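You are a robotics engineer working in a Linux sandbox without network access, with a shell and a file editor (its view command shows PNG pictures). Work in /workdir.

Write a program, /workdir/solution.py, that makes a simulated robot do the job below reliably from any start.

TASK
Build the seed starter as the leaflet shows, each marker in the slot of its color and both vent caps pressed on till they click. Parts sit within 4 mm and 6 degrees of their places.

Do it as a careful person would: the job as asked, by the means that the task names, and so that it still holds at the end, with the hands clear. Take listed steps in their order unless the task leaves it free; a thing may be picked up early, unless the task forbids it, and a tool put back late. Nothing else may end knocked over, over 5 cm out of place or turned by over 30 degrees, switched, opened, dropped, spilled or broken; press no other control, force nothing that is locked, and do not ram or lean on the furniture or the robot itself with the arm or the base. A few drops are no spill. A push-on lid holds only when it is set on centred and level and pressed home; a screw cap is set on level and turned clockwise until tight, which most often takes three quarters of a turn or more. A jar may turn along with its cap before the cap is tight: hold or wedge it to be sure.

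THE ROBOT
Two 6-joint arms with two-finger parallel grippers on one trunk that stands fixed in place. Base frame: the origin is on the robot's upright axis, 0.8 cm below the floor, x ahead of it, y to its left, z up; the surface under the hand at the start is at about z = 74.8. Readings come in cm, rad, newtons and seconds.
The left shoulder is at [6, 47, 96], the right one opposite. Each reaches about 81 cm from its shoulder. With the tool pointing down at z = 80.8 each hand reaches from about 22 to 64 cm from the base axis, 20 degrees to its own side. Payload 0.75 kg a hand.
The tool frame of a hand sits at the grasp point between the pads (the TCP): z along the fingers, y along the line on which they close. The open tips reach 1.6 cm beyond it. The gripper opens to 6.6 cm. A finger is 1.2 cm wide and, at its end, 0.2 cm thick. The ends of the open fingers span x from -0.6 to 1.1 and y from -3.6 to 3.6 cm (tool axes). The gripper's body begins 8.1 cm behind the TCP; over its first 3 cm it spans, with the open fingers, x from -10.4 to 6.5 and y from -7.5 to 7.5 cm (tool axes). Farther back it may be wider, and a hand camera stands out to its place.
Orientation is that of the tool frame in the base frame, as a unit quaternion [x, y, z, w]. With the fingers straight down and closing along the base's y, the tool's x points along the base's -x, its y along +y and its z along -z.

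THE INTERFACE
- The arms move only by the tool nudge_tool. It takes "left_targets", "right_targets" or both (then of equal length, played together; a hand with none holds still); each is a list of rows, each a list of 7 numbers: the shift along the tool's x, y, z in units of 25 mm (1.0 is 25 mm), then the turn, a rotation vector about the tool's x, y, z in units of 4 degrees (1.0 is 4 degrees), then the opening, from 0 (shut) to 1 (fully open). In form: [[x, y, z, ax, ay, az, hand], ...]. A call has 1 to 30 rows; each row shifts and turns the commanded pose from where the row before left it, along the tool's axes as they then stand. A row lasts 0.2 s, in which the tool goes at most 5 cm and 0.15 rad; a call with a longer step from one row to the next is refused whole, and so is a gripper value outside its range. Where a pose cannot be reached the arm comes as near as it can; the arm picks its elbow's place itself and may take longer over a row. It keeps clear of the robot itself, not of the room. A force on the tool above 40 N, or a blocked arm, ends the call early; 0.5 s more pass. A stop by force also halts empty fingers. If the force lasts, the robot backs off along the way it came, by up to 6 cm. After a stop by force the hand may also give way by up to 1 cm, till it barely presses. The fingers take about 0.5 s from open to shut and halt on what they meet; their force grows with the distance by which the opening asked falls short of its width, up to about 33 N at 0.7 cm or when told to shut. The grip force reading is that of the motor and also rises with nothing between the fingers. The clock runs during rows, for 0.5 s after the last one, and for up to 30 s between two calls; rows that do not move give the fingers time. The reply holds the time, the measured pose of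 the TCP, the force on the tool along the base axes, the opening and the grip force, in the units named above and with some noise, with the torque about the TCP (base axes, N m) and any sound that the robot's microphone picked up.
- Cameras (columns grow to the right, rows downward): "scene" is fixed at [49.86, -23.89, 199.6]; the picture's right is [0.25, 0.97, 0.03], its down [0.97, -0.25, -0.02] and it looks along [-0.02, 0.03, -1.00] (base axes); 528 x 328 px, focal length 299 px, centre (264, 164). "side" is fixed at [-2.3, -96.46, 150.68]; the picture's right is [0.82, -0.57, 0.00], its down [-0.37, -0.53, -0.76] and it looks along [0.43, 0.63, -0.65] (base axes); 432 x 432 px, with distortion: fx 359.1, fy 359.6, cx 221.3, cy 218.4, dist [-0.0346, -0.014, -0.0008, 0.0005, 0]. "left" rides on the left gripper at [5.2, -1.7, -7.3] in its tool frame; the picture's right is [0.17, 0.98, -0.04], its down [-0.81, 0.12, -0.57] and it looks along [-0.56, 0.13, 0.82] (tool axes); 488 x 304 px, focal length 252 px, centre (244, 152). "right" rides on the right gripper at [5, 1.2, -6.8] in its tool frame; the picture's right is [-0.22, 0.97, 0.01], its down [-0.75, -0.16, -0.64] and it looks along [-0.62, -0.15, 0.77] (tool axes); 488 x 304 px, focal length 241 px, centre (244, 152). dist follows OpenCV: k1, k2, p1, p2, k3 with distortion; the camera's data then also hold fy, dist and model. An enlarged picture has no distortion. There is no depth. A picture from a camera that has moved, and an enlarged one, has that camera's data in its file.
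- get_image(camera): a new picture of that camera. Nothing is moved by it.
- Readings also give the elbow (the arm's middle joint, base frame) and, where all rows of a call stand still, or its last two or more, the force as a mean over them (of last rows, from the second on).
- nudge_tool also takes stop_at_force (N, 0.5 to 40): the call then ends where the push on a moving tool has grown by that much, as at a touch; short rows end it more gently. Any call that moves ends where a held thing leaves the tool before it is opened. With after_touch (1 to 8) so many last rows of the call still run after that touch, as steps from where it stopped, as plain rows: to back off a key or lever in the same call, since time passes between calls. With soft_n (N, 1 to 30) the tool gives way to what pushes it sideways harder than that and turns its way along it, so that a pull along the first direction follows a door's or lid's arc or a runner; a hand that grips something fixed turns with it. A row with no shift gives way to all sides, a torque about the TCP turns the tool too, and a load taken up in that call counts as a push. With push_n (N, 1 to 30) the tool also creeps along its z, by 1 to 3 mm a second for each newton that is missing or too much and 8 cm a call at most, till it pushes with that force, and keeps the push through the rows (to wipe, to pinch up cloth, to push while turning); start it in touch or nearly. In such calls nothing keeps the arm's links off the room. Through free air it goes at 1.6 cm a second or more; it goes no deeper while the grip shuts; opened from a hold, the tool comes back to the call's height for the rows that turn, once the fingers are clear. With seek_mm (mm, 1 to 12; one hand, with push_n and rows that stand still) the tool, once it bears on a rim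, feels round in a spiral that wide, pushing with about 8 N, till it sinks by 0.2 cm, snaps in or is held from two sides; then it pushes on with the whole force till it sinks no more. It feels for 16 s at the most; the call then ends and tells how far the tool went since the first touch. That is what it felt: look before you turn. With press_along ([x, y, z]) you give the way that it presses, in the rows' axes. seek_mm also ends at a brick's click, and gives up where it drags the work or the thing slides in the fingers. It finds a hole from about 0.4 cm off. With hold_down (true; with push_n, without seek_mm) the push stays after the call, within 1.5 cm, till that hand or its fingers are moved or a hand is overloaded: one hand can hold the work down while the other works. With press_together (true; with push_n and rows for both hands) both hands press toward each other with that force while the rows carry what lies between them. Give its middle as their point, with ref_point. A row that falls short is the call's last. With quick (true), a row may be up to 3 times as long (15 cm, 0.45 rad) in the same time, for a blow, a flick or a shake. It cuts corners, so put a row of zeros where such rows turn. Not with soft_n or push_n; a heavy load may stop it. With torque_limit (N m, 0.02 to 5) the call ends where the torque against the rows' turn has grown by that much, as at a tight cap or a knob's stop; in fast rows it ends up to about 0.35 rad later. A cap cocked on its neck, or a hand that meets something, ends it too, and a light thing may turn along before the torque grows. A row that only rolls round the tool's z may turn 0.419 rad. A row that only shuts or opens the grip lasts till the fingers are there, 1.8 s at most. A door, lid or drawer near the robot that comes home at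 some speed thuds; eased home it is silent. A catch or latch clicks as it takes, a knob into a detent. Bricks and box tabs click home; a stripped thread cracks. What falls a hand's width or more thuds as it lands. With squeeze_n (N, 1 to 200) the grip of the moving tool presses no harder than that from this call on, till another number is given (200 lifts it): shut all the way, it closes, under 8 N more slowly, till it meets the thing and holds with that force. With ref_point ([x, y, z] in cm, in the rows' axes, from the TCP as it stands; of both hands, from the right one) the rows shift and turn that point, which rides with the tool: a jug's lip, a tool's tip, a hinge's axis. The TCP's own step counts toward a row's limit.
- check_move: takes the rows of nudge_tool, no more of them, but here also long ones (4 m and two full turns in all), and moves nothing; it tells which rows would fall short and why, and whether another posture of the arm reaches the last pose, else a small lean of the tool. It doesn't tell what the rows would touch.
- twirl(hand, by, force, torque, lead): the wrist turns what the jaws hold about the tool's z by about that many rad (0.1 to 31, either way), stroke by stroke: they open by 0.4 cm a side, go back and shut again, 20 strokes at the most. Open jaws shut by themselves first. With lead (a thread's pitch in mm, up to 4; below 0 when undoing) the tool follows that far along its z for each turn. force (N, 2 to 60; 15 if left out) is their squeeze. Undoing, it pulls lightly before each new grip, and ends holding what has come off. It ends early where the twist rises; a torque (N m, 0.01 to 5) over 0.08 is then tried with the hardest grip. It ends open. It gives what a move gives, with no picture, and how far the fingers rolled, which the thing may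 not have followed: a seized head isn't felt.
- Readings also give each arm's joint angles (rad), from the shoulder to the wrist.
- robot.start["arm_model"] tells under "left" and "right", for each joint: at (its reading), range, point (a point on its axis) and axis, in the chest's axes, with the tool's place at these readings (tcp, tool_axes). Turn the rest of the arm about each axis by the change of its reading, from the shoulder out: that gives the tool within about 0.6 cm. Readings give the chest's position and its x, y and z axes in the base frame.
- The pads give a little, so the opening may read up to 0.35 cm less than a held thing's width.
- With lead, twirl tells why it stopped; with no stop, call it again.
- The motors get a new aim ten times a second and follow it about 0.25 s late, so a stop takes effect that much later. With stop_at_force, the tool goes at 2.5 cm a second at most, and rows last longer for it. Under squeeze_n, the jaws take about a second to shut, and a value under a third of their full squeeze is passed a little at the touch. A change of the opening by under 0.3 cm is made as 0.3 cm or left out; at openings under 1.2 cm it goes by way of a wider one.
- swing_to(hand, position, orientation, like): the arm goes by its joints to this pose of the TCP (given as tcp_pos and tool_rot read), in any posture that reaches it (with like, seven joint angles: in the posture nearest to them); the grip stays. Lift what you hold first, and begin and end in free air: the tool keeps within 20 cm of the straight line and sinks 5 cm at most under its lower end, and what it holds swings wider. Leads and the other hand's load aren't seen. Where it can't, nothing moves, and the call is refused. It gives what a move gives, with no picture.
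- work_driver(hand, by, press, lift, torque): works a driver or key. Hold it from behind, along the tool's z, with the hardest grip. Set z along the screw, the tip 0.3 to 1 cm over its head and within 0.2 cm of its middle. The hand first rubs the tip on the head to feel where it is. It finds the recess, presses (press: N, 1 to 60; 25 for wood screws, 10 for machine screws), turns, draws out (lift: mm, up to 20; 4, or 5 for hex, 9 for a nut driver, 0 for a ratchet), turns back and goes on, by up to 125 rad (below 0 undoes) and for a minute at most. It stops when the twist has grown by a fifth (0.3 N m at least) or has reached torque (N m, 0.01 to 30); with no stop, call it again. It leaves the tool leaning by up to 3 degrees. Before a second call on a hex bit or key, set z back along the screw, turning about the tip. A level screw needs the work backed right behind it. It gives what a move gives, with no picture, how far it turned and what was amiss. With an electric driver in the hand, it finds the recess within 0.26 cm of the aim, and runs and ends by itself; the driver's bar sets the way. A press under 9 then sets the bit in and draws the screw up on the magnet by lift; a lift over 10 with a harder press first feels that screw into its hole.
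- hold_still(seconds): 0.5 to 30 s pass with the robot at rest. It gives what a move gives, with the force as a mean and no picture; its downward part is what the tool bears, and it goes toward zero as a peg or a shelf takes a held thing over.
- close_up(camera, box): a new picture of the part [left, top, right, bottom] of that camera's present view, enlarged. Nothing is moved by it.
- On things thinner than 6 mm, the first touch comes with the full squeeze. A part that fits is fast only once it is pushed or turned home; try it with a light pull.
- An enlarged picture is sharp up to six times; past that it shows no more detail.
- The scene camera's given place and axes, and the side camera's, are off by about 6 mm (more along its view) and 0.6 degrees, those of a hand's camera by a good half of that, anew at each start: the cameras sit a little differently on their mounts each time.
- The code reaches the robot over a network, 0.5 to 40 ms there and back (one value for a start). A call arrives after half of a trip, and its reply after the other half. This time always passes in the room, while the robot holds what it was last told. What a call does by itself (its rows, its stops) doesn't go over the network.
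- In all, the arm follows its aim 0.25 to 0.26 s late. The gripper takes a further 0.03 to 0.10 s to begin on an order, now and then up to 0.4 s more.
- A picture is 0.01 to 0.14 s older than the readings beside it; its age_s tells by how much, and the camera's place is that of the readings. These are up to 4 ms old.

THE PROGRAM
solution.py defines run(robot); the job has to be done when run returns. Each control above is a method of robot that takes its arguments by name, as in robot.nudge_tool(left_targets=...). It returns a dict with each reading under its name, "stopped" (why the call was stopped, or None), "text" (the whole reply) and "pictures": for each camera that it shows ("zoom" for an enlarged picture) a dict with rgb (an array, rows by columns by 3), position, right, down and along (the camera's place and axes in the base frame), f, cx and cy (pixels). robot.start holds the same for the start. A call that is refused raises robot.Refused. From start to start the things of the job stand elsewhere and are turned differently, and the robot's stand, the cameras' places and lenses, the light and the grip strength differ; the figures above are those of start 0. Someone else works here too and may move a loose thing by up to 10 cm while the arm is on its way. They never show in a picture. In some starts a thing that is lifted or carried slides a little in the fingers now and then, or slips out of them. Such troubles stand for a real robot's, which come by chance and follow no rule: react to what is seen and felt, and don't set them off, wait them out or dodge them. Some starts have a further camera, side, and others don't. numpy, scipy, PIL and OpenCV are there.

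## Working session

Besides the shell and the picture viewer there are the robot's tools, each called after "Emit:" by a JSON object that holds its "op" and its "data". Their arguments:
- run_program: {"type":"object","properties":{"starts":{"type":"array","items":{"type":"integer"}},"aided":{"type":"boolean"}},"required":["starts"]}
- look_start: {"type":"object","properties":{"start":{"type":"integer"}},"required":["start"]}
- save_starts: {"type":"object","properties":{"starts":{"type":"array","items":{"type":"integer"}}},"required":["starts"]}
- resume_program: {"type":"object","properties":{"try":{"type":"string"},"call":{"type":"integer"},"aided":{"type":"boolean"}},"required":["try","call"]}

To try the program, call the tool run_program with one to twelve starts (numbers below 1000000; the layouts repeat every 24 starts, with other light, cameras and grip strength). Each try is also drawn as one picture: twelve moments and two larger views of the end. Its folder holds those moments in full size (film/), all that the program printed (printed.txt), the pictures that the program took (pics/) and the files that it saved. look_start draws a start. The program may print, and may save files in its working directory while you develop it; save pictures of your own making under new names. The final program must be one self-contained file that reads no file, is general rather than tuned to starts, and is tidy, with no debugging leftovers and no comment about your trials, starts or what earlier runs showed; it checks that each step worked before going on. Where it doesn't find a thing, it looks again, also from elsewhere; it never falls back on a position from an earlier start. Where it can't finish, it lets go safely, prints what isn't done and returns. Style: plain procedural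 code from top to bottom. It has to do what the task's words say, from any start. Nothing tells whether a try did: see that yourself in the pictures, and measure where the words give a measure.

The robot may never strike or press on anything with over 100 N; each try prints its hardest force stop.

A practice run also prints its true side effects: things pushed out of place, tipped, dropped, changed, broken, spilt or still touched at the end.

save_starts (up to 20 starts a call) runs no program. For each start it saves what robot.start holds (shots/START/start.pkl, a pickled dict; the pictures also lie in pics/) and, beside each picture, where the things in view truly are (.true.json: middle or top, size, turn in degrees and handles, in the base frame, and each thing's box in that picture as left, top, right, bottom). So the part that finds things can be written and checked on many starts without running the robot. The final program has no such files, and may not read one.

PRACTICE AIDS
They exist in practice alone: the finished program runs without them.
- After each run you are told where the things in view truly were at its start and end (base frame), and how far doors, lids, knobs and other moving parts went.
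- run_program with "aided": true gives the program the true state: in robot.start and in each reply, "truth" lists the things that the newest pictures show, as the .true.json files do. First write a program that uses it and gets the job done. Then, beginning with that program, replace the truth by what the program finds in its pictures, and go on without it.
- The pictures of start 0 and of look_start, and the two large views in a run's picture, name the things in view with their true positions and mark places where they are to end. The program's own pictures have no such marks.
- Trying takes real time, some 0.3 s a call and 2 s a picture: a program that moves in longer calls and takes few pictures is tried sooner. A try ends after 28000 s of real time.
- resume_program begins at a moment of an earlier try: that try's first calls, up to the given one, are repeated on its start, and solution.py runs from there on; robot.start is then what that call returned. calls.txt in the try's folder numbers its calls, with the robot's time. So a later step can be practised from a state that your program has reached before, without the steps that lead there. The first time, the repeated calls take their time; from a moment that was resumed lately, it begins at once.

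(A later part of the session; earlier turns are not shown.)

```bash
cd /workdir && wc -l src/*.py && cat src/j_upright.py && cat src/y_run.py
```

```text
   301 src/a_motion.py
   150 src/b_shapes.py
   213 src/c_vision.py
   260 src/d_survey.py
   379 src/e_plan.py
    53 src/f_travel.py
   241 src/g_look.py
   120 src/h_calib.py
   589 src/i_job.py
   110 src/j_upright.py
    16 src/y_run.py
   111 src/z_log.py
  2543 total
# ---------------------------------------------------------------- setting the markers upright

# A marker has play in its slot. Jolted, as by the click of a cap, it slumps by about 0.11 rad; set up gently, it stays at under half of that.
FLAT, UPRIGHT, SLUMPED = 0.015, 0.047, 0.08
FINGERTIP = np.array([0.3, 0.0, 1.6])


def visit(world, marker, inward, rise):
    """Bring a hand over a marker that is in its slot. Gives the arm and the tool's pose at that marker, or None."""
    grips, aside = grips_for(world, marker), -inward * np.sign(marker["seat"][1, 3])
    place = pose_of(marker["host"]) @ flat(0, aside, rise) @ marker["seat"]
    costs = cost_table(world, height_maps(world, marker), grips, [place], 4, 3)[0]
    plan = best_transfer(world, marker, grips, costs, costs, place)
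    plan["arm"]["opening"] = 3.2
    _say('STRAIGHT', _name(marker), plan["arm"]["side"][0])
    return plan if np.isfinite(plan["cost"]) and travel(world, plan["arm"], raised(place, 2.5) @ plan["grip"]) else None


def slot_and_lean(world, arm, marker):
    """Measure a marker in its slot. Gives the seat's pose as this arm sees it, or None, and how far the marker leans."""
    wide, near = look(world, arm, carry(pose_of(marker), 3.5 * UP))
    T, shape = spot_host(world, wide, marker["host"], marker["seat"]), showing(world, marker)
    if T is None:
        return None, 0
    T = T @ marker["seat"]
    found = max((locate([near], shape, T @ swivel(turn, 0), (0.1, 0.08, 0.05, 0.03, 0.02, 0.04)) for turn in np.arange(-0.12, 0.13, 0.04)), key=merit)
    hide(near, shape, found["pose"])
    slot = locate([near], mouth_shape(world, marker), T, (0.1, 0.1, 0.04, 0.001, 0.001, 0.003))
    T = slot["pose"] if slot["share"] > 0.5 else T
    lean = carry(inv(T) @ found["pose"], MARKER_HEIGHT * UP)[1] / MARKER_HEIGHT
    _say('   lean ', np.degrees(lean).round(1))
    return T, lean


def push_marker(world, arm, marker, target, side, stop):
    """Push a marker slowly with the finger on this side, until that finger is so far short of the middle of the slot."""
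    for gap in (0.9, stop + 0.2, stop, stop):
        left = side * carry(inv(target) @ tool_at(arm), FINGERTIP)[1] + arm["width"] / 2 - gap
        if left > 0.035:
            sway(arm, FINGERTIP, -side * left * target[:3, 1])
        seen = slot_and_lean(world, arm, marker)[0] if gap > 0.5 else None
        target = target if seen is None else seen
    _say('   lean face', side * carry(inv(target) @ tool_at(arm), FINGERTIP)[1] + arm["width"] / 2)
    sway(arm, FINGERTIP, side * (0.9 - stop) * target[:3, 1])


def straighten(world, marker, tries):
    """Set a marker upright. Tells whether it had to be touched.

    It stands best flat against a wall of its slot, which it only reaches from full slump; so for some tries, one that leans a little is tipped first.
    """
    plan = visit(world, marker, 0, 0.9)
    if not plan:
        return False
    arm = plan["arm"]
    for attempt in range(tries + 7):
        target, lean = slot_and_lean(world, arm, marker)
        if abs(lean) < (FLAT if attempt < tries else UPRIGHT):
            break
        tipping = attempt < tries and abs(lean) < SLUMPED
        settle(arm, raised(target, 0.9) @ plan["grip"], 0.3)
        push_marker(world, arm, marker, target, *((-np.sign(lean), -0.28) if tipping else (np.sign(lean), 0.14)))
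    if attempt:
        glide(arm, raised(tool_at(arm), 2.5))
    return attempt > 0


def seated_markers(world):
    return sorted((marker for marker in all_of(world, "marker") if marker.get("host")), key=lambda marker: pose_of(marker)[1, 3])


def set_markers_upright(world):
    """Go round the markers until none has had to be touched."""
    for tries in (8, 4, 0, 0):
        if not any([straighten(world, marker, tries) for marker in seated_markers(world)]):
            break


def is_slumped(world, marker):
    """Look through the dome whether a marker leans too far; if it does not show clearly, look from the side."""
    deck, shares = marker["host"], [(0.6, 0)]
    for inward in (0, 7):
        plan = max(shares)[0] < 0.75 and visit(world, marker, inward, 5.5)
        if plan:
            wide, near = map(unveiled, look(world, plan["arm"], carry(pose_of(marker), 3 * UP)))
            T = locate_best(wide, pot_rims(world, deck), pose_of(deck), (0.4, 0.4, 0.05, 0.002, 0.002, 0.002), (0, 0.7))["pose"] @ marker["seat"]
            for lean in (-0.11, -0.04, 0, 0.04, 0.11):
                shape = mouth_shape(world, marker)[:2] + moved(showing(world, marker), pose(0.6 * UP, (lean, 0, 0)) @ pose(-0.6 * UP))
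                shares.append((locate([near], shape, T, (0.15, 0.15, 0.05, 0.005, 0.005, 0.01), 0.4)["share"], abs(lean)))
    _say('   lean veil', _name(marker), *['%.0f' % (100 * share) for share, _ in shares[1:]])
    return max(shares)[1] > UPRIGHT


def finish(world):
    """While markers of the finished build have slumped, set the dome aside and build it in again. Gives those that are still slumped."""
    for attempt in range(7):
        slumped = [] if due(world) else [marker for marker in seated_markers(world) if is_slumped(world, marker)]
        if not slumped or attempt == 6:
            return slumped
        world.update(capped=True, things=[thing for thing in world["things"] if thing["kind"] != "cap"])
        dome = all_of(world, "dome")[0]
        dome["pose"] = pose_of(dome)
        plan = plan_relay(world, dome, dome["pose"])
        if not plan:
            return slumped
        dome["host"] = None
        carry_out(world, plan)
        build(world)


def run(robot):
    world = {"robot": robot, "arms": [make_arm(robot, side) for side in ("left", "right")],
             "scene": make_picture(robot.start["pictures"]["scene"]), "errors": np.zeros(2 * len(ARM_DOUBT) + len(SCENE_DOUBT)),
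             "table": TABLE_GUESS, "room": np.full(MAP_CELLS, TABLE_GUESS + 15, np.float32), "corners": np.zeros((0, 3)),
             "scale": 1.0, "things": [], "racked": list(COLOURS), "vacant": [], "dropped": set(), "paints": {}, "capped": False}
    try:
        if get_bearings(world):
            build(world)
            finish(world)
    except robot.Refused as refusal:
        print("A call was refused:", refusal)
    for arm in world["arms"]:
        put_back(world, arm)
        park(world, arm)
    missing = [f"{len(open_seats(world, kind))} x {kind}" for kind in SEATS if open_seats(world, kind)]
    print("Not built in: " + ", ".join(missing) if missing else "The seed starter is built.")
```

```bash
cd /workdir && cat src/i_job.py | head -520
```

```text
# ---------------------------------------------------------------- taking and setting parts

SQUEEZE = {"pot": 20}
# How far above its seat a part may come to rest and still be in, how often it is tried in one grip, and the offsets of one try after another.
GAPS = {"leg": 0.4, "deck": 0.35, "pot": 2.6, "marker": 0.7, "dome": 0.22, "cap": 0.4}
TRIES = {"leg": 11, "deck": 11, "pot": 9, "marker": 17, "dome": 6, "cap": 11}
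SCATTER = 0.1 * np.array([(0, 0), (0, 0), (1, 0), (-1, 0), (0, 0.8), (0, -0.8), (0, 0), (2, 0), (-2, 0), (1, 0.8), (-1, -0.8),
                          (-1, 0.8), (1, -0.8), (3, 0), (-3, 0), (0, 1.6), (0, -1.6)])
STIFFNESS = np.array([43, 280, 227, 10, 80, 10]) * 100.0


def spot(world, arm, thing, radius):
    """Measure a loose thing with the hand's camera. Tells whether it is there."""
    T, kind = thing["pose"], thing["kind"]
    round_one = kind in AMOUNTS and tilt_of(T) < 0.2
    rise, tilt = (radius, radius / 10) if thing.get("fallen") else (0.3 if kind in LARGE else 0.12, 0.006)
    slack = (radius, radius, rise, tilt, tilt, 0.002 if round_one else 0.08)
    picture, shape = look(world, arm)[0], shape_of(world, thing)
    if kind == "marker" and not is_lying(thing):
        found = locate_marker(picture, showing(world, thing), T, *((1.5, 1.5) if radius > 1 else (0, 0.75)))
    else:
        turns = np.linspace(-0.04, 0.04, 5) * radius if kind in LARGE else (0.0,)
        found = locate_best(picture, shiny(shape) if radius < 1 else shape, T, slack, (radius / 3, radius), turns=turns,
                            pivot=pose(carry(T, (kind in ("pot", "marker")) * 4 * UP)))
    if found["share"] > 0.45:
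        thing["pose"] = found["pose"]
    return found["share"] > 0.45


def discard(world, thing):
    world["vacant"].append(thing["pose"])
    forget(world, thing)


def examine(world, thing):
    """Have a hand look at a small fallen thing from the side, since its height and slant hardly show from above."""
    middle = middle_of(world, thing)
    views = np.array([hand_pose(middle[:3, 3], yaw, lean) @ pose((-1.5, 0, -8)) for yaw in np.arange(0, 6.2, 0.26) for lean in (0.2, 0.5)])
    views[:, 2, 3] += (1 - headroom(height_maps(world)[2], views, np.vstack([HAND_BODY, finger_points(FULL_OPENING)]))).clip(0)
    costs = np.array([strain(arm, views).clip(0, 5) + shortfall(arm, views) + abs(views[:, :3, 0] @ middle[:3, 2]) for arm in world["arms"]])
    arm, found = world["arms"][costs.min(1).argmin()], {"share": 0}
    arm["opening"] = FULL_OPENING
    if travel(world, arm, views[costs.min(0).argmin()]):
        picture, ray = look(world, arm)[0], (world["scene"]["place"] - middle)[:3, 3]
        starts = [pose(ray / ray[2] * rise) @ middle @ swivel(pitch, 0) for rise in np.arange(-4, 1.6, 0.5)
                  for pitch in ((-0.4, -0.2, 0, 0.2, 0.4) if thing["kind"] == "marker" else (0,)) if middle[2, 3] + rise > world["table"] - 0.2]
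        found = max((locate([picture], shape_of(world, thing), T @ inv(middle) @ thing["pose"], (0.25, 0.25, 0.3, 0.1, 0.1, 0.05), 0.5, pivot=pose(T[:3, 3]))
                     for T in starts), key=merit)
        _say('EXAMINE', _name(thing), found["share"], found["count"], carry(found["pose"], 2.8 * UP), tilt_of(found["pose"]))
    if found["share"] < 0.5:
        discard(world, thing)
        return
    thing["pose"] = found["pose"]
    keep_above_table(world, thing)
    world["things"] = [other for other in world["things"] if other is thing or other.get("colour", "") != thing.get("colour")]
    world["racked"] = [colour for colour in world["racked"] if colour != thing.get("colour")]


def holding(arm, give=0.6):
    return arm["width"] > max(arm["gauge"] - give, 0.25 * arm["gauge"])


def has_slid(arm):
    """Whether the load has moved in the fingers since it was measured, which shows in their opening."""
    return bool(arm["load"]) and abs(arm["width"] - arm["width seen"]) > 0.015


def clicked(arm):
    return arm["sounds"][-1:] not in ([], ["pop"])


def inspect_load(world, arm, pictures, sunk=False):
    """Measure how the load sits in the fingers; from then on it hides what lies behind it in these pictures."""
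    tool, shape = tool_at(arm), shiny((showing if sunk else shape_of)(world, arm["load"]))
    pinch, slack = tool @ pose(PINCH), np.array([0.08, 0.025, 0.06, 0.012, 0.05, 0.012])
    found = locate(pictures, shape, tool @ arm["hold"], slack, pivot=pinch)
    if arm["load"]["kind"] != "marker":
        slid = locate(pictures, shape, tool @ arm["hold"], 5 * slack, 1.2, np.arange(-0.4, 0.41, 0.05), 1, pinch)
        gain = 1.15 if arm["load"]["kind"] == "pot" else 1.4
        found = slid if slid["share"] > 0.65 and slid["count"] * slid["share"] > gain * found["count"] * found["share"] else found
    elif not sunk:
        swung = [locate(pictures, shape, pinch @ swivel(turn, 1) @ pose(-PINCH) @ arm["hold"], slack, pivot=pinch) for turn in np.arange(-0.56, 0.6, 0.08)]
        found = max([found] + [other for other in swung if merit(other) > 1.05 * merit(found) + 2], key=merit)
    if found["share"] > 0.4:
        arm["hold"] = inv(tool) @ found["pose"]
    arm["width seen"] = arm["width"]
    for picture in pictures:
        hide(picture, shape, tool @ arm["hold"])


def relax(arm):
    """Let the motors aim at where the joints are, so that the hand presses on nothing."""
    arm["direction"] = 0
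    send(arm, [arm["q"] + lead(arm, arm["q"], 0)] * 2)


def press(arm, force):
    """Aim the motors so far beyond where the joints are that the pinch bears down with this force."""
    nudged = carry_all(forward(arm, arm["q"] + 1e-3 * np.eye(6)), PINCH[None])[:, 0]
    give = -force * (nudged - carry(forward(arm, arm["q"]), PINCH))[:, 2] / 1e-3 / STIFFNESS
    aim = arm["q"] + lead(arm, arm["q"], np.clip(give / 0.004, -1, 1)) + give
    return send(arm, [*np.linspace(arm["aim"], aim, 7)[1:], aim])


def let_go(world, arm):
    """Open the jaws and back off; the load is noted where it was held. Jaws that are hemmed in are eased upward first."""
    thing, width = arm["load"], jaw_width(arm)
    relax(arm)
    if thing:
        thing["pose"], arm["load"] = tool_at(arm) @ arm["hold"], None
        world["things"].append(thing)
    for _ in range(3):
        set_grip(arm, width + 1.2)
        if arm["width"] > arm["opening"] - 0.3:
            break
        set_grip(arm, arm["width"])
        glide(arm, raised(tool_at(arm), 1))
    glide(arm, tool_at(arm) @ HOVER)
    return thing


def side_views(world, arm, tool, asides):
    """Tool poses beside this one, from which the camera sees what is between the jaws from the side."""
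    heights, points = height_maps(world)[1], hand_points(world, arm)
    views = [tool @ pose((0, aside, -abs(aside) / 3)) for aside in asides]
    views = [raised(view, max(0, 0.8 - headroom(heights, view, points))) for view in views]
    return [view for view in views if np.isfinite(strain(arm, view))] or [tool]


def pick(world, plan):
    arm, thing, grip = plan["arm"], plan["thing"], plan["grip"]
    arm["opening"] = min(plan["width"] + 1.8, FULL_OPENING)
    asides = (4, -4, 2, -2) if thing["kind"] == "marker" and not is_lying(thing) else ()
    if not travel(world, arm, side_views(world, arm, thing["pose"] @ grip @ HOVER, asides)[0]):
        return False
    for distance, radius in ((1.8, 2.0), (0.0, 0.5)):
        if not spot(world, arm, thing, radius):
            world["vacant"].append(thing["pose"])
            if not (built_on(world, thing) or thing.get("fallen")):
                forget(world, thing)
            return False
        if asides and distance:
            glide(arm, thing["pose"] @ grip @ HOVER)
        settle(arm, thing["pose"] @ grip @ pose(-distance * UP), 0.2 + distance / 10)
    if thing["kind"] == "marker" and is_lying(thing):
        press(arm, 4)
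    set_grip(arm, 0.0, SQUEEZE.get(thing["kind"], 200))
    arm["gauge"] = plan["width"]
    if not holding(arm) or arm["width"] > arm["gauge"] + 0.3:
        let_go(world, arm)
        return False
    hold = inv(tool_at(arm)) @ thing["pose"]
    arm.update(load=thing, sounds=[], hold=pose(-carry(hold @ grip, PINCH) * [0, 1, 0]) @ hold)
    forget(world, thing)
    thing["fallen"] = False
    world["racked"] = [colour for colour in world["racked"] if colour != thing.get("colour")]
    return True


def best_turn(world, arm, T, lift):
    """Among the poses that are like T for the load, the one to which this arm can best bring it as it is held."""
    options = T @ symmetries(arm["load"]["kind"])
    poses = options @ inv(arm["hold"])
    cost = hand_cost(arm, height_maps(world), poses, arm["gauge"] + 0.8, lift).clip(0, 20) + 20 * shortfall(arm, poses)
    return options[(cost + size(turn_of(inv(tool_at(arm)) @ poses)) / 10).argmin()]


def set_down(world, arm, T):
    """Stand the load on the table."""
    T = best_turn(world, arm, T, 3)
    if not (travel(world, arm, raised(T, 1.5) @ inv(arm["hold"])) and holding(arm, np.inf)):
        return False
    inspect_load(world, arm, look(world, arm))
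    settle(arm, raised(T, 1) @ inv(arm["hold"]), 0.3)
    shift(arm, -(gap_to(arm, T) + 0.25) * UP)
    _say('   set', gap_to(arm, T), arm["force"].round())
    let_go(world, arm)["pose"] = T
    return True


def mouth_shape(world, thing):
    makers = {"leg": socket_shape, "pot": hole_shape, "cap": ring_shape}
    shape = slot_shape(thing["colour"]) if thing["kind"] == "marker" else makers[thing["kind"]]()
    return moved(shape, flat(0, 0, -SEATS[thing["kind"]][2] * world["scale"]), world["scale"])


def spot_host(world, picture, host, seat):
    """Measure with a hand's camera the part that has this seat. Gives its level pose as that arm sees it, or None."""
    T = pose_of(host)
    hide_built(world, picture, host)
    found = locate_best(picture, with_pots(world, host), T, (1, 1, 0.2, 0.008, 0.008, 0.03), (0, 0.6, 1.5), pivot=T @ pose(seat[:3, 3]))
    return flat(*carry(found["pose"], seat[:3, 3]), yaw_of(found["pose"])) @ pose(-seat[:3, 3]) if found["share"] > 0.4 else None


def seat_from_hand(world, arm, host, seat, sunk=False):
    """Measure a small load and its seat with the hand's camera. Gives the seat's pose as this arm sees it, or None."""
    thing = arm["load"]
    wide, near = look(world, arm, carry(pose_of(host) @ seat, (SEATS[thing["kind"]][3] + 0.8) * UP))
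    unscreened = dict(near, screens=[])
    inspect_load(world, arm, [wide, near], sunk)
    T = spot_host(world, wide, host, seat)
    if T is None:
        return None
    put(host, raised(T, (pose_of(host) - T)[2, 3]))
    hide_built(world, near, host)
    mouth = mouth_shape(world, thing)
    found = locate([near], mouth, T @ seat, (0.1, 0.1, 0.04, 0.001, 0.001, 0.003))
    target = found["pose"] if found["share"] > 0.5 else T @ seat
    gaping = sunk and thing["kind"] == "marker" and locate([unscreened], mouth[-1:], target, [0.001] * 6)["share"] > 0.6
    return None if gaping else target


def scout(world, plan):
    """A large part will hide its seat from the hand that holds it, so that hand has a look at the seat beforehand."""
    arm, host = plan["arm"], host_for(world, plan["thing"]["kind"])
    views = raised(plan["place"] @ symmetries(plan["thing"]["kind"]) @ plan["grip"], 2) @ HOVER
    view = views[strain(arm, views).argmin()]
    view = next((T for T in (view @ pose((4, 0, -5)), view @ pose((2, 0, -2))) if np.isfinite(strain(arm, T))), view)
    T = spot_host(world, look(world, arm)[0], host, np.eye(4)) if travel(world, arm, view) else None
    arm["offset"] = np.eye(4) if T is None else T @ inv(pose_of(host))


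def seat_from_above(world, arm, host, seat):
    """Measure a large load, and make sure from above that its seat has stayed. Gives the seat's pose as this arm sees it, or None."""
    inspect_load(world, arm, look(world, arm))
    held, before = tool_at(arm) @ arm["hold"], pose_of(host)
    picture = look_down(world, arm, before[:3, 3])
    hide(picture, [dict(part, corners=part["corners"] * 1.04) for part in shape_of(world, arm["load"])], held)
    if not recheck(world, picture, host):
        return None
    if apart(before, pose_of(host)) < (0.8 if host["kind"] == "deck" else 0.4):
        put(host, before)
    return arm["offset"] @ pose_of(host) @ seat


def unveiled(picture):
    """A picture with the contrast of what lies under the dome restored."""
    return dict(picture, screens=list(picture["screens"]), tones={tone: 4 * likeness(picture, tone) for tone in ("clay", "dark", *COLOURS)})


def seat_through_dome(world, arm, host, seat):
    """Measure the held dome and, through it, the rims of the pots. Gives the seat's pose as this arm sees it."""
    picture = look(world, arm)[0]
    veiled = unveiled(picture)
    inspect_load(world, arm, [picture])
    hide(veiled, [part for part in shape_of(world, arm["load"]) if part["tone"] == "green"], tool_at(arm) @ arm["hold"])
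    found = locate_best(veiled, pot_rims(world, host), arm["offset"] @ pose_of(host), (0.4, 0.4, 0.05, 0.002, 0.002, 0.002), (0, 0.7))
    if found["share"] > 0.25:
        arm["offset"] = found["pose"] @ inv(pose_of(host))
    return arm["offset"] @ pose_of(host) @ seat


def gap_to(arm, target):
    return (tool_at(arm) @ arm["hold"] - target)[2, 3]


def feel_in(arm, force):
    """Push down and feel around until the load sinks into its seat."""
    send(arm, [arm["aim"]] * 3, push_n=force, seek_mm=3, press_along=(-tool_at(arm)[2, :3]).tolist())


def miss_of(arm, target):
    return twist(inv(target) @ tool_at(arm) @ arm["hold"])


def home_in(world, arm, foot, mouth, tolerance):
    """Bring the foot, a pose in the tool's frame, a little way through the mouth.

    The hand comes down again and again along one slanting way, on which no joint turns back, till it stops right over the mouth.
    """
    goal = mouth @ inv(foot)
    reach = carry(goal, -arm["links"][2] * UP) - arm["shoulder"]
    outward = unit(reach * [1, 1, 0])
    sinking = outward * max(0, reach[2]) / size(reach[:2]) - UP
    way, drift = sinking + (outward + np.cross(UP, outward)) / 3, sinking + 0.12 * outward
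    if not step_over(world, arm, pose(-1.3 * sinking) @ goal):
        return False
    for attempt, height in enumerate([0.8] + [0.35] * 11):
        start, *path = (angles_for(arm, pose(-height * drift - back * way) @ goal) for back in (0, 0.5, 1, 1, 0.67, 0.33, 0))
        if has_slid(arm) or not follow(arm, path, start=start):
            return False
        left = (tool_at(arm) @ foot - mouth)[:3, 3]
        if size(left + left[2] * drift) < tolerance + 0.005 * attempt and 0.1 < left[2] < 0.6:
            done = shift(arm, (left[2] + 0.55) * sinking)
            _say('   pecks', attempt + 1, 'bite', twist(inv(mouth) @ tool_at(arm) @ foot)[:3], arm["force"].round())
            return done
        if attempt > 1 and size(left) > 1.2:
            break
    _say('   NOT HOMED', attempt, left)
    return False


def lower_into(world, arm, target):
    """Set the load into its seat; if it lands on the rim, feel for the way in. Tells whether it is down."""
    kind = arm["load"]["kind"]
    depth = SEATS[kind][3] * world["scale"]
    if kind == "dome":
        over = home_in(world, arm, arm["hold"], raised(target, MARKER_HEIGHT * world["scale"] + 0.4), 0.12)
    else:
        over = step_over(world, arm, raised(target, APPROACH[kind]) @ inv(arm["hold"]))
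    if not (over and home_in(world, arm, arm["hold"], raised(target, depth), 0.15 if kind == "pot" else 0.055)):
        return False
    if kind == "pot":
        depth -= 0.4
        glide(arm, raised(target, depth - 1.1) @ inv(arm["hold"]), stride=0.7, touching=True)
        _say('   deeper', miss_of(arm, target)[:3], arm["force"].round())
    if gap_to(arm, target) < depth - 0.25:
        glide(arm, raised(target, DROP.get(kind, 0) - 0.4) @ inv(arm["hold"]), stride=0.7, touching=True)
        _say('   down', miss_of(arm, target)[:3], arm["force"].round())
    for attempt in range(0 if kind in ("pot", "marker") else 3):
        level = gap_to(arm, target)
        if holding(arm) and not clicked(arm) and level > GAPS[kind]:
            feel_in(arm, 10)
            _say('   felt', miss_of(arm, target), arm["force"].round())
            if gap_to(arm, target) > level - 0.15:
                break
    return clicked(arm) or gap_to(arm, target) < GAPS[kind]


def ease_into(world, arm, host, seat, target):
    """Lower the dome round the markers without jolting the deck, and release it just over its seat. Tells whether it has got there."""
    if not home_in(world, arm, arm["hold"], raised(target, MARKER_HEIGHT * world["scale"] + 1.2), 0.12):
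        return False
    for height in (5.5, 4.5, 3.5, 2.6, 2.0, 1.6):
        if not ease(arm, angles_for(arm, raised(target, height) @ inv(arm["hold"])) - arm["q"], 4) or not holding(arm):
            return False
        if height in (4.5, 1.6):
            target = seat_through_dome(world, arm, host, seat)
        if gap_to(arm, target) > height + 1.2:
            return False
    set_grip(arm, 0.0, 3)
    for step in range(50):
        if step % 3 == 0 or gap_to(arm, target) < 0.45:
            target = seat_through_dome(world, arm, host, seat)
        miss = miss_of(arm, target)
        inside = miss[2] + abs(miss[3:5]) @ [8.5, 12] < 0.55
        if miss[2] < 0.95: _say('   lean step', (100 * miss[:3]).round().astype(int))
        if (inside and miss[2] < 0.3) or not holding(arm):
            set_grip(arm, arm["gauge"] + 1.2)
            _say('   lean dropped', step)
            return True
        if inside or size(miss[[0, 1, 5]] * [1, 1, 10]) < 0.09 + 0.25 * max(0, miss[2] - 1):
            shift(arm, -0.18 * UP)
        else:
            sway(arm, arm["hold"][:3, 3], -0.6 * target[:3, :2] @ miss[:2], -0.6 * miss[5])
    set_grip(arm, 0.0)
    return False


def lookout(world, arm, host, seat):
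    """A tool pose near the seat at which the load leaves the seat, or the part that has it, in view."""
    thing, target = arm["load"], pose_of(host) @ seat
    goal = raised(target, APPROACH[thing["kind"]]) @ inv(arm["hold"])
    x, y = np.mgrid[-7:7.1, -7:7.1:0.5].reshape(2, -1)
    offsets = carry(swivel(yaw_of(target)), np.c_[x, y, 0 * x])
    options = flat(*offsets.T) @ goal
    cost = strain(arm, options).clip(0, 4) / 4 + shortfall(arm, options) + 0.5 * failed_near(arm, options, 1.5)
    if thing["kind"] in LARGE:
        cost += size(offsets - 7 * unit((arm["shoulder"] - goal[:3, 3]) * [1, 1, 0])) / 10 - size(offsets).clip(0, 7) / 5
    else:
        view = dict(arm["view"], screens=[])
        hide(view, finger_shape(arm["gauge"], 7.5) + moved(shape_of(world, thing), arm["hold"]), np.eye(4))
        pixels = project(view, carry_all(inv(options) @ target, np.vstack([part["corners"][::3] for part in mouth_shape(world, thing)])))
        shown = np.all([within(view, pixels, 15)] + [outside(screen, pixels) > 6 for screen in view["screens"]], axis=0)
        cost += 0.08 * size(offsets) - shown.mean(1) - 0.05 * (thing["kind"] == "marker") * np.sign(seat[1, 3]) * offsets @ pose_of(host)[:3, 1]
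    goal = options[cost.argmin()]
    return raised(goal, max(0, 0.8 - headroom(height_maps(world)[1], goal, hand_points(world, arm))))


def line_up(world, arm, host, seat):
    """Hold the load near its seat and measure both. Gives the seat's pose as this arm sees it, or None."""
    target, measure = None, seat_from_above if arm["load"]["kind"] in LARGE else seat_from_hand
    for _ in range(3):
        before = pose_of(host) @ seat @ inv(arm["hold"])
        if not (holding(arm) and step_over(world, arm, lookout(world, arm, host, seat))):
            return None
        target = measure(world, arm, host, seat)
        if target is None:
            arm["failures"].append(tool_at(arm))
            recheck(world, look_down(world, arm, pose_of(host)[:3, 3]), host, 12)
        elif apart(before, target @ inv(arm["hold"])) < 1:
            break
    if target is not None and arm["load"]["kind"] == "dome":
        near = all(step_over(world, arm, raised(target, height) @ inv(arm["hold"])) for height in (APPROACH["dome"], APPROACH["dome"] - 1.2))
        target = seat_through_dome(world, arm, host, seat) if near else None
    return target


def fits(kind, miss):
    """Whether a part at this pose, relative to its seat, is down in it."""
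    edge = 10 * tilt_of(miss) if kind in LARGE else 0
    return (size(carry(miss, SEATS[kind][3] * UP)[:2]) < (0.5 if kind in ("marker", "cap") else 0.9)
            and miss[2, 3] + edge < (0.42 if kind in LARGE else 0.7) and tilt_of(miss) < 0.2)


def is_seated(world, arm, host, seat, target):
    """Before letting go, make sure by sight that the load is down in its seat, or for a pot, that it will drop into it."""
    kind = arm["load"]["kind"]
    if kind in ("deck", "pot"):
        inspect_load(world, arm, look(world, arm), sunk=True)
    elif kind == "dome":
        target = seat_through_dome(world, arm, host, seat)
    elif kind == "marker":
        target = seat_from_hand(world, arm, host, seat, sunk=True)
    else:
        return True
    _say('   seated', target is not None and miss_of(arm, target))
    return target is not None and fits(kind, inv(raised(target, 2 * DROP.get(kind, 0))) @ tool_at(arm) @ arm["hold"])


def gapes(world, picture, thing, T):
    """Whether the seat at T shows the edges that this part would hide if it were in."""
    mouth = mouth_shape(world, thing)
    T = locate([picture], mouth, T, (0.1, 0.1, 0.04, 0.001, 0.001, 0.003))["pose"]
    _, pixels, normals, pieces = trace(picture, mouth, T, 2)
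    behind = np.any([outside(silhouette(picture, T, part["corners"]), pixels) < -2 for part in showing(world, thing)], axis=0)
    if behind.sum() < 3:
        return True
    gaps, falls = find_edges(picture, mouth, pixels[behind], normals[behind], pieces[behind], 2)
    return np.mean((falls > SHARP_EDGE) & (abs(gaps) < 1.5)) > 0.55


def confirm(world, arm, thing, host, seat):
    """Measure a part that the hand has let go, if need be from more sides. Tells whether it is in this seat.

    Legs and caps may hardly show against what is behind them; then it is enough that their seat is covered.
    """
    kind, shape, slack = thing["kind"], shiny(showing(world, thing)), (0.3, 0.3, 0.3, 0.04, 0.04, 0.04)
    for view in side_views(world, arm, tool_at(arm), (5, -5, -2.5, 2.5) if kind == "marker" else (0, 3.5, -3.5)):
        if apart(view, tool_at(arm)) > 1 and not glide(arm, view):
            continue
        picture = look(world, arm)[0]
        unscreened = dict(picture, screens=list(picture["screens"]))
        found = max((locate_best(picture, shape, thing["pose"] @ swivel(turn, 0), slack, (0, 0.7, 1.5, 3) if kind in LARGE else (0, 0.7))
                     for turn in ((0, -0.08, 0.08) if kind == "marker" else (0,))), key=merit)
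        hide(picture, shape, found["pose"])
        T = arm["offset"] @ pose_of(host) if kind in LARGE else spot_host(world, picture, host, seat)
        if T is not None:
            miss = inv(T @ seat) @ found["pose"]
            _say('   confirm', found["share"], miss[:3, 3], tilt_of(miss))
            seen = found["share"] > 0.52 and fits(kind, miss)
            if not gapes(world, unscreened, thing, T @ seat) if kind in ("leg", "cap") else seen:
                thing["pose"] = found["pose"] if seen else raised(T @ seat, 0.2)
                return True
    return False


def press_home(world, arm, cap, host, seat):
    """Press a cap with the shut fingertips. Tells whether it has clicked and has not popped off again."""
    opening, lookout_pose = arm["opening"], tool_at(arm)
    for _ in range(3):
        tip = np.array([0.3 - np.clip(5 * lookout_pose[2, 0], -0.5, 0.5), 0, 1.6])
        top = pose(carry(cap["pose"], 1.37 * world["scale"] * UP))
        set_grip(arm, 0.0)
        if home_in(world, arm, pose(tip, -turn_of(lookout_pose)), top, 0.1):
            for force in (8, 13, 18, 23, 28, 32):
                if (force > 8 and clicked(arm)) or not press(arm, force) or carry(tool_at(arm), tip)[2] < top[2, 3] - 1.1:
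                    break
                _say('   pressed', carry(tool_at(arm), tip) - top[:3, 3], arm["force"].round())
        relax(arm)
        glide(arm, raised(tool_at(arm), 1.5))
        arm["opening"] = opening
        glide(arm, lookout_pose)
        if not confirm(world, arm, cap, host, seat) or clicked(arm):
            break
    return clicked(arm)


def note_fall(world, thing):
    thing["fallen"] = True
    world["dropped"].add(thing["kind"])


def place(world, arm, number):
    """Build the load into the seat with this number. Tells whether that worked."""
    thing, kind = arm["load"], arm["load"]["kind"]
    host, hold, misses = host_for(world, kind), arm["hold"], 0
    for attempt, (x, y) in enumerate(SCATTER[:TRIES[kind]]):
        frame = raised(pose_of(host), DROP.get(kind, 0))
        seat = inv(frame) @ best_turn(world, arm, frame @ seat_poses(world, kind)[number], APPROACH[kind])
        target = line_up(world, arm, host, seat)
        if target is None:
            misses += 1
            if misses > 2 or not (holding(arm) and find_stack(world, overview(world))):
                return False
            continue
        gently = kind == "dome" and world["capped"] and attempt < 3
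        down = ease_into(world, arm, host, seat, target) if gently else lower_into(world, arm, target @ flat(x, y, 0)) and is_seated(world, arm, host, seat, target)
        if down or not holding(arm):
            let_go(world, arm)
            if gently or kind in DROP:
                thing["pose"] = target
            done = (confirm(world, arm, thing, host, seat) or clicked(arm)) and (kind != "cap" or press_home(world, arm, thing, host, seat))
            if not done:
                note_fall(world, thing)
            elif suits(thing, number):
                thing.update(host=host, seat=seat, number=number)
            return done
        arm["failures"].append(target @ inv(arm["hold"]))
        met_marker = kind == "dome" and 1.5 < gap_to(arm, target) < MARKER_HEIGHT
        relax(arm)
        glide(arm, raised(tool_at(arm), max(0, APPROACH[kind] - gap_to(arm, target))), stride=0.9)
        inspect_load(world, arm, look(world, arm))
        if met_marker or (kind in ("pot", *LARGE) and apart(hold, arm["hold"]) > 2.5):
            break
    return False


def put_back(world, arm):
    """Stand whatever the hand still holds on the nearest free spot."""
    if arm["load"] and holding(arm, np.inf):
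        maps = height_maps(world)
        spots = free_spots(world, arm["load"], maps)
        poses = spots[:, None] @ symmetries(arm["load"]["kind"]) @ inv(arm["hold"])
        cost = hand_cost(arm, maps, poses, arm["gauge"] + 1.8, 3).min(1).clip(0, 20) + size((spots - tool_at(arm))[:, :2, 3]) / 30
        if len(spots) and set_down(world, arm, spots[cost.argmin()]):
            return
        if holding(arm, np.inf):
            send(arm, [angles_for(arm, raised(tool_at(arm), world["table"] + 2 - tool_at(arm)[2, 3]))], stop_at_force=12)
    if arm["load"]:
```

```bash
cd /workdir && sed -n 520,600p src/i_job.py && cat src/a_motion.py
```

```text
    if arm["load"]:
        note_fall(world, let_go(world, arm))


def slide(world, arm, way):
    """Draw the load over the table, and on by as much as the soft arm has fallen short."""
    done = follow(arm, paced(arm, np.array([tool_at(arm), *(raised(way[1:], 0.25) @ inv(arm["hold"]))]), 0.9), touching=True)
    if done:
        shift(arm, ((way[-1] - tool_at(arm) @ arm["hold"])[:3, 3] * [1, 1, 0]).clip(-1.2, 1.2))
    _say('   slid', twist(inv(way[-1]) @ tool_at(arm) @ arm["hold"]), arm["force"].round())
    glide(arm, raised(tool_at(arm), -0.3), touching=True)
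    thing = let_go(world, arm)
    thing["pose"] = flat(*thing["pose"][:2, 3], world["table"], yaw_of(thing["pose"]))
    survey(world, overview(world))
    return done


def carry_out(world, plan):
    arm = plan["arm"]
    if plan["thing"]["kind"] in LARGE and "number" in plan:
        scout(world, plan)
    if not pick(world, plan):
        arm["failures"].append(plan["thing"]["pose"] @ plan["grip"])
        return False
    if "way" in plan:
        return slide(world, arm, plan["way"])
    T = plan["thing"]["pose"]
    done = glide(arm, pose(2.6 * (T[:3, 2] if tilt_of(T) < 1.2 else UP)) @ tool_at(arm), stride=0.9)
    if done:
        inspect_load(world, arm, look(world, arm))
        done = place(world, arm, plan["number"]) if "number" in plan else set_down(world, arm, plan["place"])
    if not done:
        put_back(world, arm)
    return done


def fill_seats(world, kind):
    """Build in parts of a kind until all are in or something goes wrong."""
    sited = kind not in ("leg", "deck")
    if kind == "dome":
        set_markers_upright(world)
    for _ in range(24):
        plan = None if sited else plan_site(world)
        sited = not plan
        plan = plan or plan_next(world, kind)
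        if not (plan and carry_out(world, plan) and open_seats(world, kind)):
            return


def due(world):
    """The kinds of parts that are still to be built in, in their order."""
    return [kind for kind in SEATS if open_seats(world, kind)]


def build(world):
    """Work through the leaflet. Before each step and after each mishap, look everything over anew."""
    rounds = dict.fromkeys(SEATS, 0)
    while due(world) and rounds[due(world)[0]] < 10:
        survey(world, overview(world))
        for thing in loose(world, "marker", *AMOUNTS):
            if thing.get("fallen") and thing["kind"] not in due(world)[1:] and (thing["kind"] != "marker" or is_lying(thing)):
                examine(world, thing)
        kind = due(world)[0]
        rounds[kind] += 1
        if rounds[kind] % 3 == 0:
            look_around(world, kind if all_of(world, "reservoir") else "reservoir")
        if world["stack seen"] and all_of(world, SEATS[kind][0]):
            fill_seats(world, kind)


"""Builds the seed starter: legs, deck, pots, markers, dome and vent caps go onto the reservoir in that order.

Lengths are in cm, angles in rad; a pose is a 4 x 4 matrix in the base frame unless said otherwise.
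"""
import itertools
import re

import cv2
import numpy as np
from scipy.ndimage import gaussian_filter
from scipy.optimize import least_squares, linear_sum_assignment
from scipy.spatial.transform import Rotation

# ---------------------------------------------------------------- poses

UP = np.array([0.0, 0.0, 1.0])


def unit(v):
    v = np.asarray(v, float)
    return v / (np.linalg.norm(v, axis=-1, keepdims=True) + 1e-12)


def size(v):
    return np.linalg.norm(v, axis=-1)


def wrap(angle, period=2 * np.pi):
    return (angle + period / 2) % period - period / 2


def pose(shift=(0, 0, 0), turn=(0, 0, 0)):
    T = np.eye(4)
    T[:3, :3] = cv2.Rodrigues(np.array(turn, float))[0]
    T[:3, 3] = shift
    return T


def swivel(angle, axis=2):
    """Poses turned about one axis, as many as there are angles."""
    T = np.tile(np.eye(4), np.shape(angle) + (1, 1))
    i, j = (axis + 1) % 3, (axis + 2) % 3
    T[..., i, i] = T[..., j, j] = np.cos(angle)
    T[..., j, i], T[..., i, j] = np.sin(angle), -np.sin(angle)
    return T


def flat(x, y, z, yaw=0.0):
    x, y, z, yaw = np.broadcast_arrays(x, y, z, yaw)
    T = swivel(yaw)
    T[..., :3, 3] = np.stack([x, y, z], -1)
    return T


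def inv(T):
    return np.linalg.inv(T)


def carry(T, points):
    return np.asarray(points, float) @ T[:3, :3].T + T[:3, 3]


def carry_all(poses, points):
    return points @ np.swapaxes(poses[..., :3, :3], -1, -2) + poses[..., None, :3, 3]


def turn_of(T):
    return Rotation.from_matrix(T[..., :3, :3]).as_rotvec()


def twist(T):
    return np.concatenate([T[..., :3, 3], turn_of(T)], -1)


def yaw_of(T):
    return np.arctan2(T[1, 0] - T[0, 1], T[0, 0] + T[1, 1])


def tilt_of(T):
    return np.arccos(np.clip(T[..., 2, 2], -1, 1))


def apart(a, b):
    """How far two poses differ, in cm at the edge of a large part."""
    return size(twist(inv(a) @ b) * [1, 1, 1, 12, 12, 12])


def raised(T, height):
    return flat(0, 0, height) @ T


def hand_pose(point, yaw, lean=0.0):
    """Tool pose with level jaws; the fingers point down and, by lean, toward the heading yaw."""
    return flat(*point, yaw) @ swivel(np.pi - lean, 1)


# ---------------------------------------------------------------- arms

# Angles of an arm: heading, slope of the upper arm, bend of the elbow, roll, pitch and spin of the hand.
LOWEST = np.array([-2.6, -1.2, 0.3, -2.3, 0.17, -2.85])
HIGHEST = np.array([2.6, 1.412, 2.7, 2.3, 2.1, 2.85])
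# How far an arm may be from its readings: joint offsets, sag, shift of the shoulder, shift and turn of the tool.
ARM_DOUBT = np.array([0.03] * 5 + [0.1] + [0.02] * 4 + [0.3] * 3 + [0.15] * 3 + [0.01] * 3)
FULL_OPENING = 6.6


def make_arm(robot, side):
    model = robot.start["arm_model"][side]
    shoulder, elbow, wrist = np.array(model["point"])[[1, 3, 5]]
    arm = {"robot": robot, "side": side, "shoulder": shoulder + robot.start["chest position"],
           "links": size([elbow - shoulder, wrist - elbow, model["tcp"] - wrist]),
           "errors": np.zeros(len(ARM_DOUBT)), "play": np.array([5, 14, 8, 2, 2, 5]) / 1000,
           "opening": FULL_OPENING, "load": None, "hold": None, "gauge": 0.0, "parked": False, "direction": 0,
           "sounds": [], "failures": []}
    take_readings(arm, robot.start)
    arm["aim"] = arm["q"]
    return arm


def forward(arm, q):
    upper, fore, hand = (pose(length * UP) for length in arm["links"])
    q = np.moveaxis(q, -1, 0)
    return (pose(arm["shoulder"]) @ swivel(q[0]) @ swivel(q[1], 1) @ upper @ swivel(q[2], 1) @ fore
            @ swivel(q[3]) @ swivel(q[4], 1) @ hand @ swivel(q[5]))


def inverse(arm, T, least_bend=0.0):
    """Angles for tool poses, elbow up. Out of reach, the arm points toward the pose with the least bend."""
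    upper, fore, hand = arm["links"]
    x, y, z = np.moveaxis(T[..., :3, 3] - hand * T[..., :3, 2] - arm["shoulder"], -1, 0)
    heading = np.arctan2(y, x)
    bend = np.arccos(np.clip((x * x + y * y + z * z - upper ** 2 - fore ** 2) / (2 * upper * fore), -1, np.cos(least_bend)))
    slope = np.arctan2(np.hypot(x, y), z) - np.arctan2(fore * np.sin(bend), upper + fore * np.cos(bend))
    M = swivel(-slope - bend, 1) @ swivel(-heading) @ T
    return np.stack([heading, slope, bend, np.arctan2(M[..., 1, 2], M[..., 0, 2]), tilt_of(M),
                     np.arctan2(M[..., 2, 1], -M[..., 2, 0])], -1)


def burden(q):
    """The pull of gravity on each joint, 1 at its worst."""
    _, slope, bend, roll, pitch, _ = np.moveaxis(q, -1, 0)
    out, rise = np.sin(slope + bend), np.cos(slope + bend)
    return np.stack([0 * out, 0.6 * np.sin(slope) + 0.4 * out, out, -out * np.sin(roll) * np.sin(pitch),
                     out * np.cos(roll) * np.cos(pitch) + rise * np.sin(pitch), 0 * out], -1)


def joint_errors(q, errors):
    return errors[:6] + burden(q) * np.r_[0, errors[6:10], 0]


def tool_at(arm, q=None, errors=None):
    """Where the tool truly is when the motors read q."""
    q, errors = arm["q"] if q is None else q, arm["errors"] if errors is None else errors
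    return pose(errors[10:13]) @ forward(arm, q + joint_errors(q, errors)) @ pose(errors[13:16], errors[16:19])


def angles_for(arm, T, least_bend=0.0):
    errors = arm["errors"]
    q = inverse(arm, pose(-errors[10:13]) @ T @ inv(pose(errors[13:16], errors[16:19])), least_bend)
    return q - joint_errors(q - joint_errors(q, errors), errors)


def lead(arm, q, direction):
    """How far the motors' aim has to run ahead of joints that are to move in the given directions."""
    load = burden(q)
    return load * [0, -0.026, -0.006, 0, 0, 0] + direction * arm["play"] * np.where(np.arange(6) == 1, load / 0.85, 1)


def take_readings(arm, reply):
    side = arm["side"]
    arm["q"] = inverse(arm, pose(reply[side + "_tcp_pos"], Rotation.from_quat(reply[side + "_tool_rot"]).as_rotvec()))
    arm["width"], arm["joints"] = reply[side + "_width"], reply[side + "_joint angles"]
    arm["force"] = np.array(reply.get(side + "_mean force", reply[side + "_force"]))


def anchor(arm):
    """Give the motors their aim outright, where it is no longer known from the steps so far."""
    T = forward(arm, arm["aim"])
    try:
        take_readings(arm, arm["robot"].swing_to(hand=arm["side"], position=T[:3, 3].tolist(),
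                                                 orientation=Rotation.from_matrix(T[:3, :3]).as_quat().tolist(), like=arm["joints"]))
    except arm["robot"].Refused:
        arm["aim"] = inverse(arm, raised(T, -1))


def send(arm, aims, **options):
    """Lead the motors' aim through these angles, one row each. Tells whether all rows ran."""
    rows, last = [], forward(arm, arm["aim"])
    for T in forward(arm, np.array(aims)):
        step = twist(inv(last) @ T)
        for left in range(int(max(size(step[:3]) / 4.9, size(step[3:]) / 0.145)) + 1, 0, -1):
            step = twist(inv(last) @ T) / left
            rows.append([*(step[:3] / 2.5).tolist(), *(np.degrees(step[3:]) / 4).tolist(), float(arm["opening"] / FULL_OPENING)])
            last = last @ pose(step[:3], step[3:])
    arm["parked"] = False
    for first in range(0, len(rows), 30):
        reply = arm["robot"].nudge_tool(**{arm["side"] + "_targets": rows[first:first + 30]}, **options)
        take_readings(arm, reply)
        arm["sounds"] += re.findall(r"\b(?:snap|click|pop)\b", "".join(re.findall("heard.*", reply["text"])))
        if reply["stopped"] or "out of reach" in reply["text"] or "push_n" in options:
            arm["aim"], arm["direction"] = arm["q"] + lead(arm, arm["q"], 0), 0
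            if "now the measured one" not in reply["text"]:
                anchor(arm)
            return False
    arm["aim"] = aims[-1]
    return True


def follow(arm, path, touching=False, start=None):
    """Take the joints through a path of angles, allowing for their friction. A miss in free air corrects later aims."""
    at, aims = arm["q"] if start is None else start, []
    for q in path:
        moving = abs(q - at) > 0.0015
        arm["direction"], at = np.where(moving, np.sign(q - at), arm["direction"]), np.where(moving, q, at)
        aims.append(q + lead(arm, q, arm["direction"]))
    done = send(arm, aims + aims[-1:])
    if done and not touching:
        miss = arm["q"] - path[-1]
        arm["aim"] = arm["aim"] + 0.6 * miss / max(1, abs(miss).max() / 0.025)
    return done


def line(start, goal, count=12):
    shares = np.linspace(0, 1, count)[:, None]
    poses = np.tile(start, (count, 1, 1))
    poses[:, :3, :3] = start[:3, :3] @ Rotation.from_rotvec(shares * turn_of(inv(start) @ goal)).as_matrix()
    poses[:, :3, 3] += shares * (goal[:3, 3] - start[:3, 3])
    return poses


def paced(arm, poses, stride):
    """Angles, row by row, that pass through the poses at up to stride cm a row with a gentle start and end."""
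    angles = np.clip(angles_for(arm, poses, LOWEST[2]), LOWEST - 0.1, HIGHEST + 0.03)
    steps = twist(inv(poses[:-1]) @ poses[1:])
    run = np.r_[0, np.cumsum(np.maximum(size(steps[:, :3]), 30 * np.maximum(size(steps[:, 3:]), 0.6 * abs(np.diff(angles, axis=0)).max(1))))]
    speeds = [1.0]
    while sum(speeds) * stride / 3 < run[-1]:
        count = len(speeds) + 1
        speeds = [min(k + 1, count - k, 3) for k in range(count)]
    at = np.cumsum(speeds) / sum(speeds) * run[-1]
    return list(np.column_stack([np.interp(at, run, column) for column in angles.T]))


def glide(arm, *goals, stride=1.5, touching=False):
    """Move the tool in straight lines from goal to goal."""
    stops = [tool_at(arm), *goals]
    return follow(arm, [q for a, b in zip(stops, stops[1:]) for q in paced(arm, line(a, b), stride)], touching)


def settle(arm, goal, tolerance=0.2):
    for _ in range(3):
        miss = twist(inv(goal) @ tool_at(arm))
        if (size(miss[:3]) < tolerance and size(miss[3:]) < tolerance / 8) or arm["force"][2] > 18:
            break
        glide(arm, goal)


def shift(arm, *steps, stride=0.4):
    """Move on by these steps without turning, which is the finest motion that the arm has."""
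    tool, aims = tool_at(arm), []
    start = pose(-forward(arm, angles_for(arm, tool))[:3, 3]) @ forward(arm, arm["aim"])
    for step in steps:
        count = int(size(step) / stride) + 1
        for _ in range(count):
            tool = pose(step / count) @ tool
            aims.append(inverse(arm, pose(forward(arm, angles_for(arm, tool))[:3, 3]) @ start))
        aims.append(aims[-1])
    return send(arm, aims)


def ease(arm, change, rows):
    """Move the motors' aim on by these angles."""
    return send(arm, [arm["aim"] + change * min(row / rows, 1) for row in range(1, rows + 2)])


def sway(arm, point, step, turn=0.0):
    """Move a point of the hand slowly by a small level step, and turn it about the upright, with the wrist alone."""
    tool, turned = tool_at(arm), tool_at(arm, arm["q"] + 1e-3 * np.eye(6)[3:])
    slopes = np.c_[(carry_all(turned, point[None])[:, 0] - carry(tool, point))[:, :2], 12 * turn_of(turned @ inv(tool))[:, 2]] / 1e-3
    return ease(arm, np.r_[0, 0, 0, np.linalg.lstsq(slopes.T, np.r_[step[:2], 12 * turn], rcond=0.1)[0]], int(size(step) / 0.1) + 2)


def jaw_width(arm):
    return arm["gauge"] if arm["load"] else arm["width"]


def set_grip(arm, opening, squeeze=200):
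    arm["opening"] = min(opening, FULL_OPENING)
    send(arm, [arm["aim"]] * 4, squeeze_n=squeeze)


def measure_play(arm):
    """Rock all joints to and fro to learn how much motion their friction swallows."""
    middle, lags = arm["aim"], []
    for direction in (1, -1, 1):
        send(arm, [middle + direction * 0.01 * k for k in (1, 2, 3, 4, 4)])
        lags.append(arm["aim"] - arm["q"])
    expected = lead(arm, middle, 1) - lead(arm, middle, -1)
    arm["play"][:3] *= np.clip(((lags[0] + lags[2]) / 2 - lags[1]) / expected, 0.5, 1.8)[:3]
```

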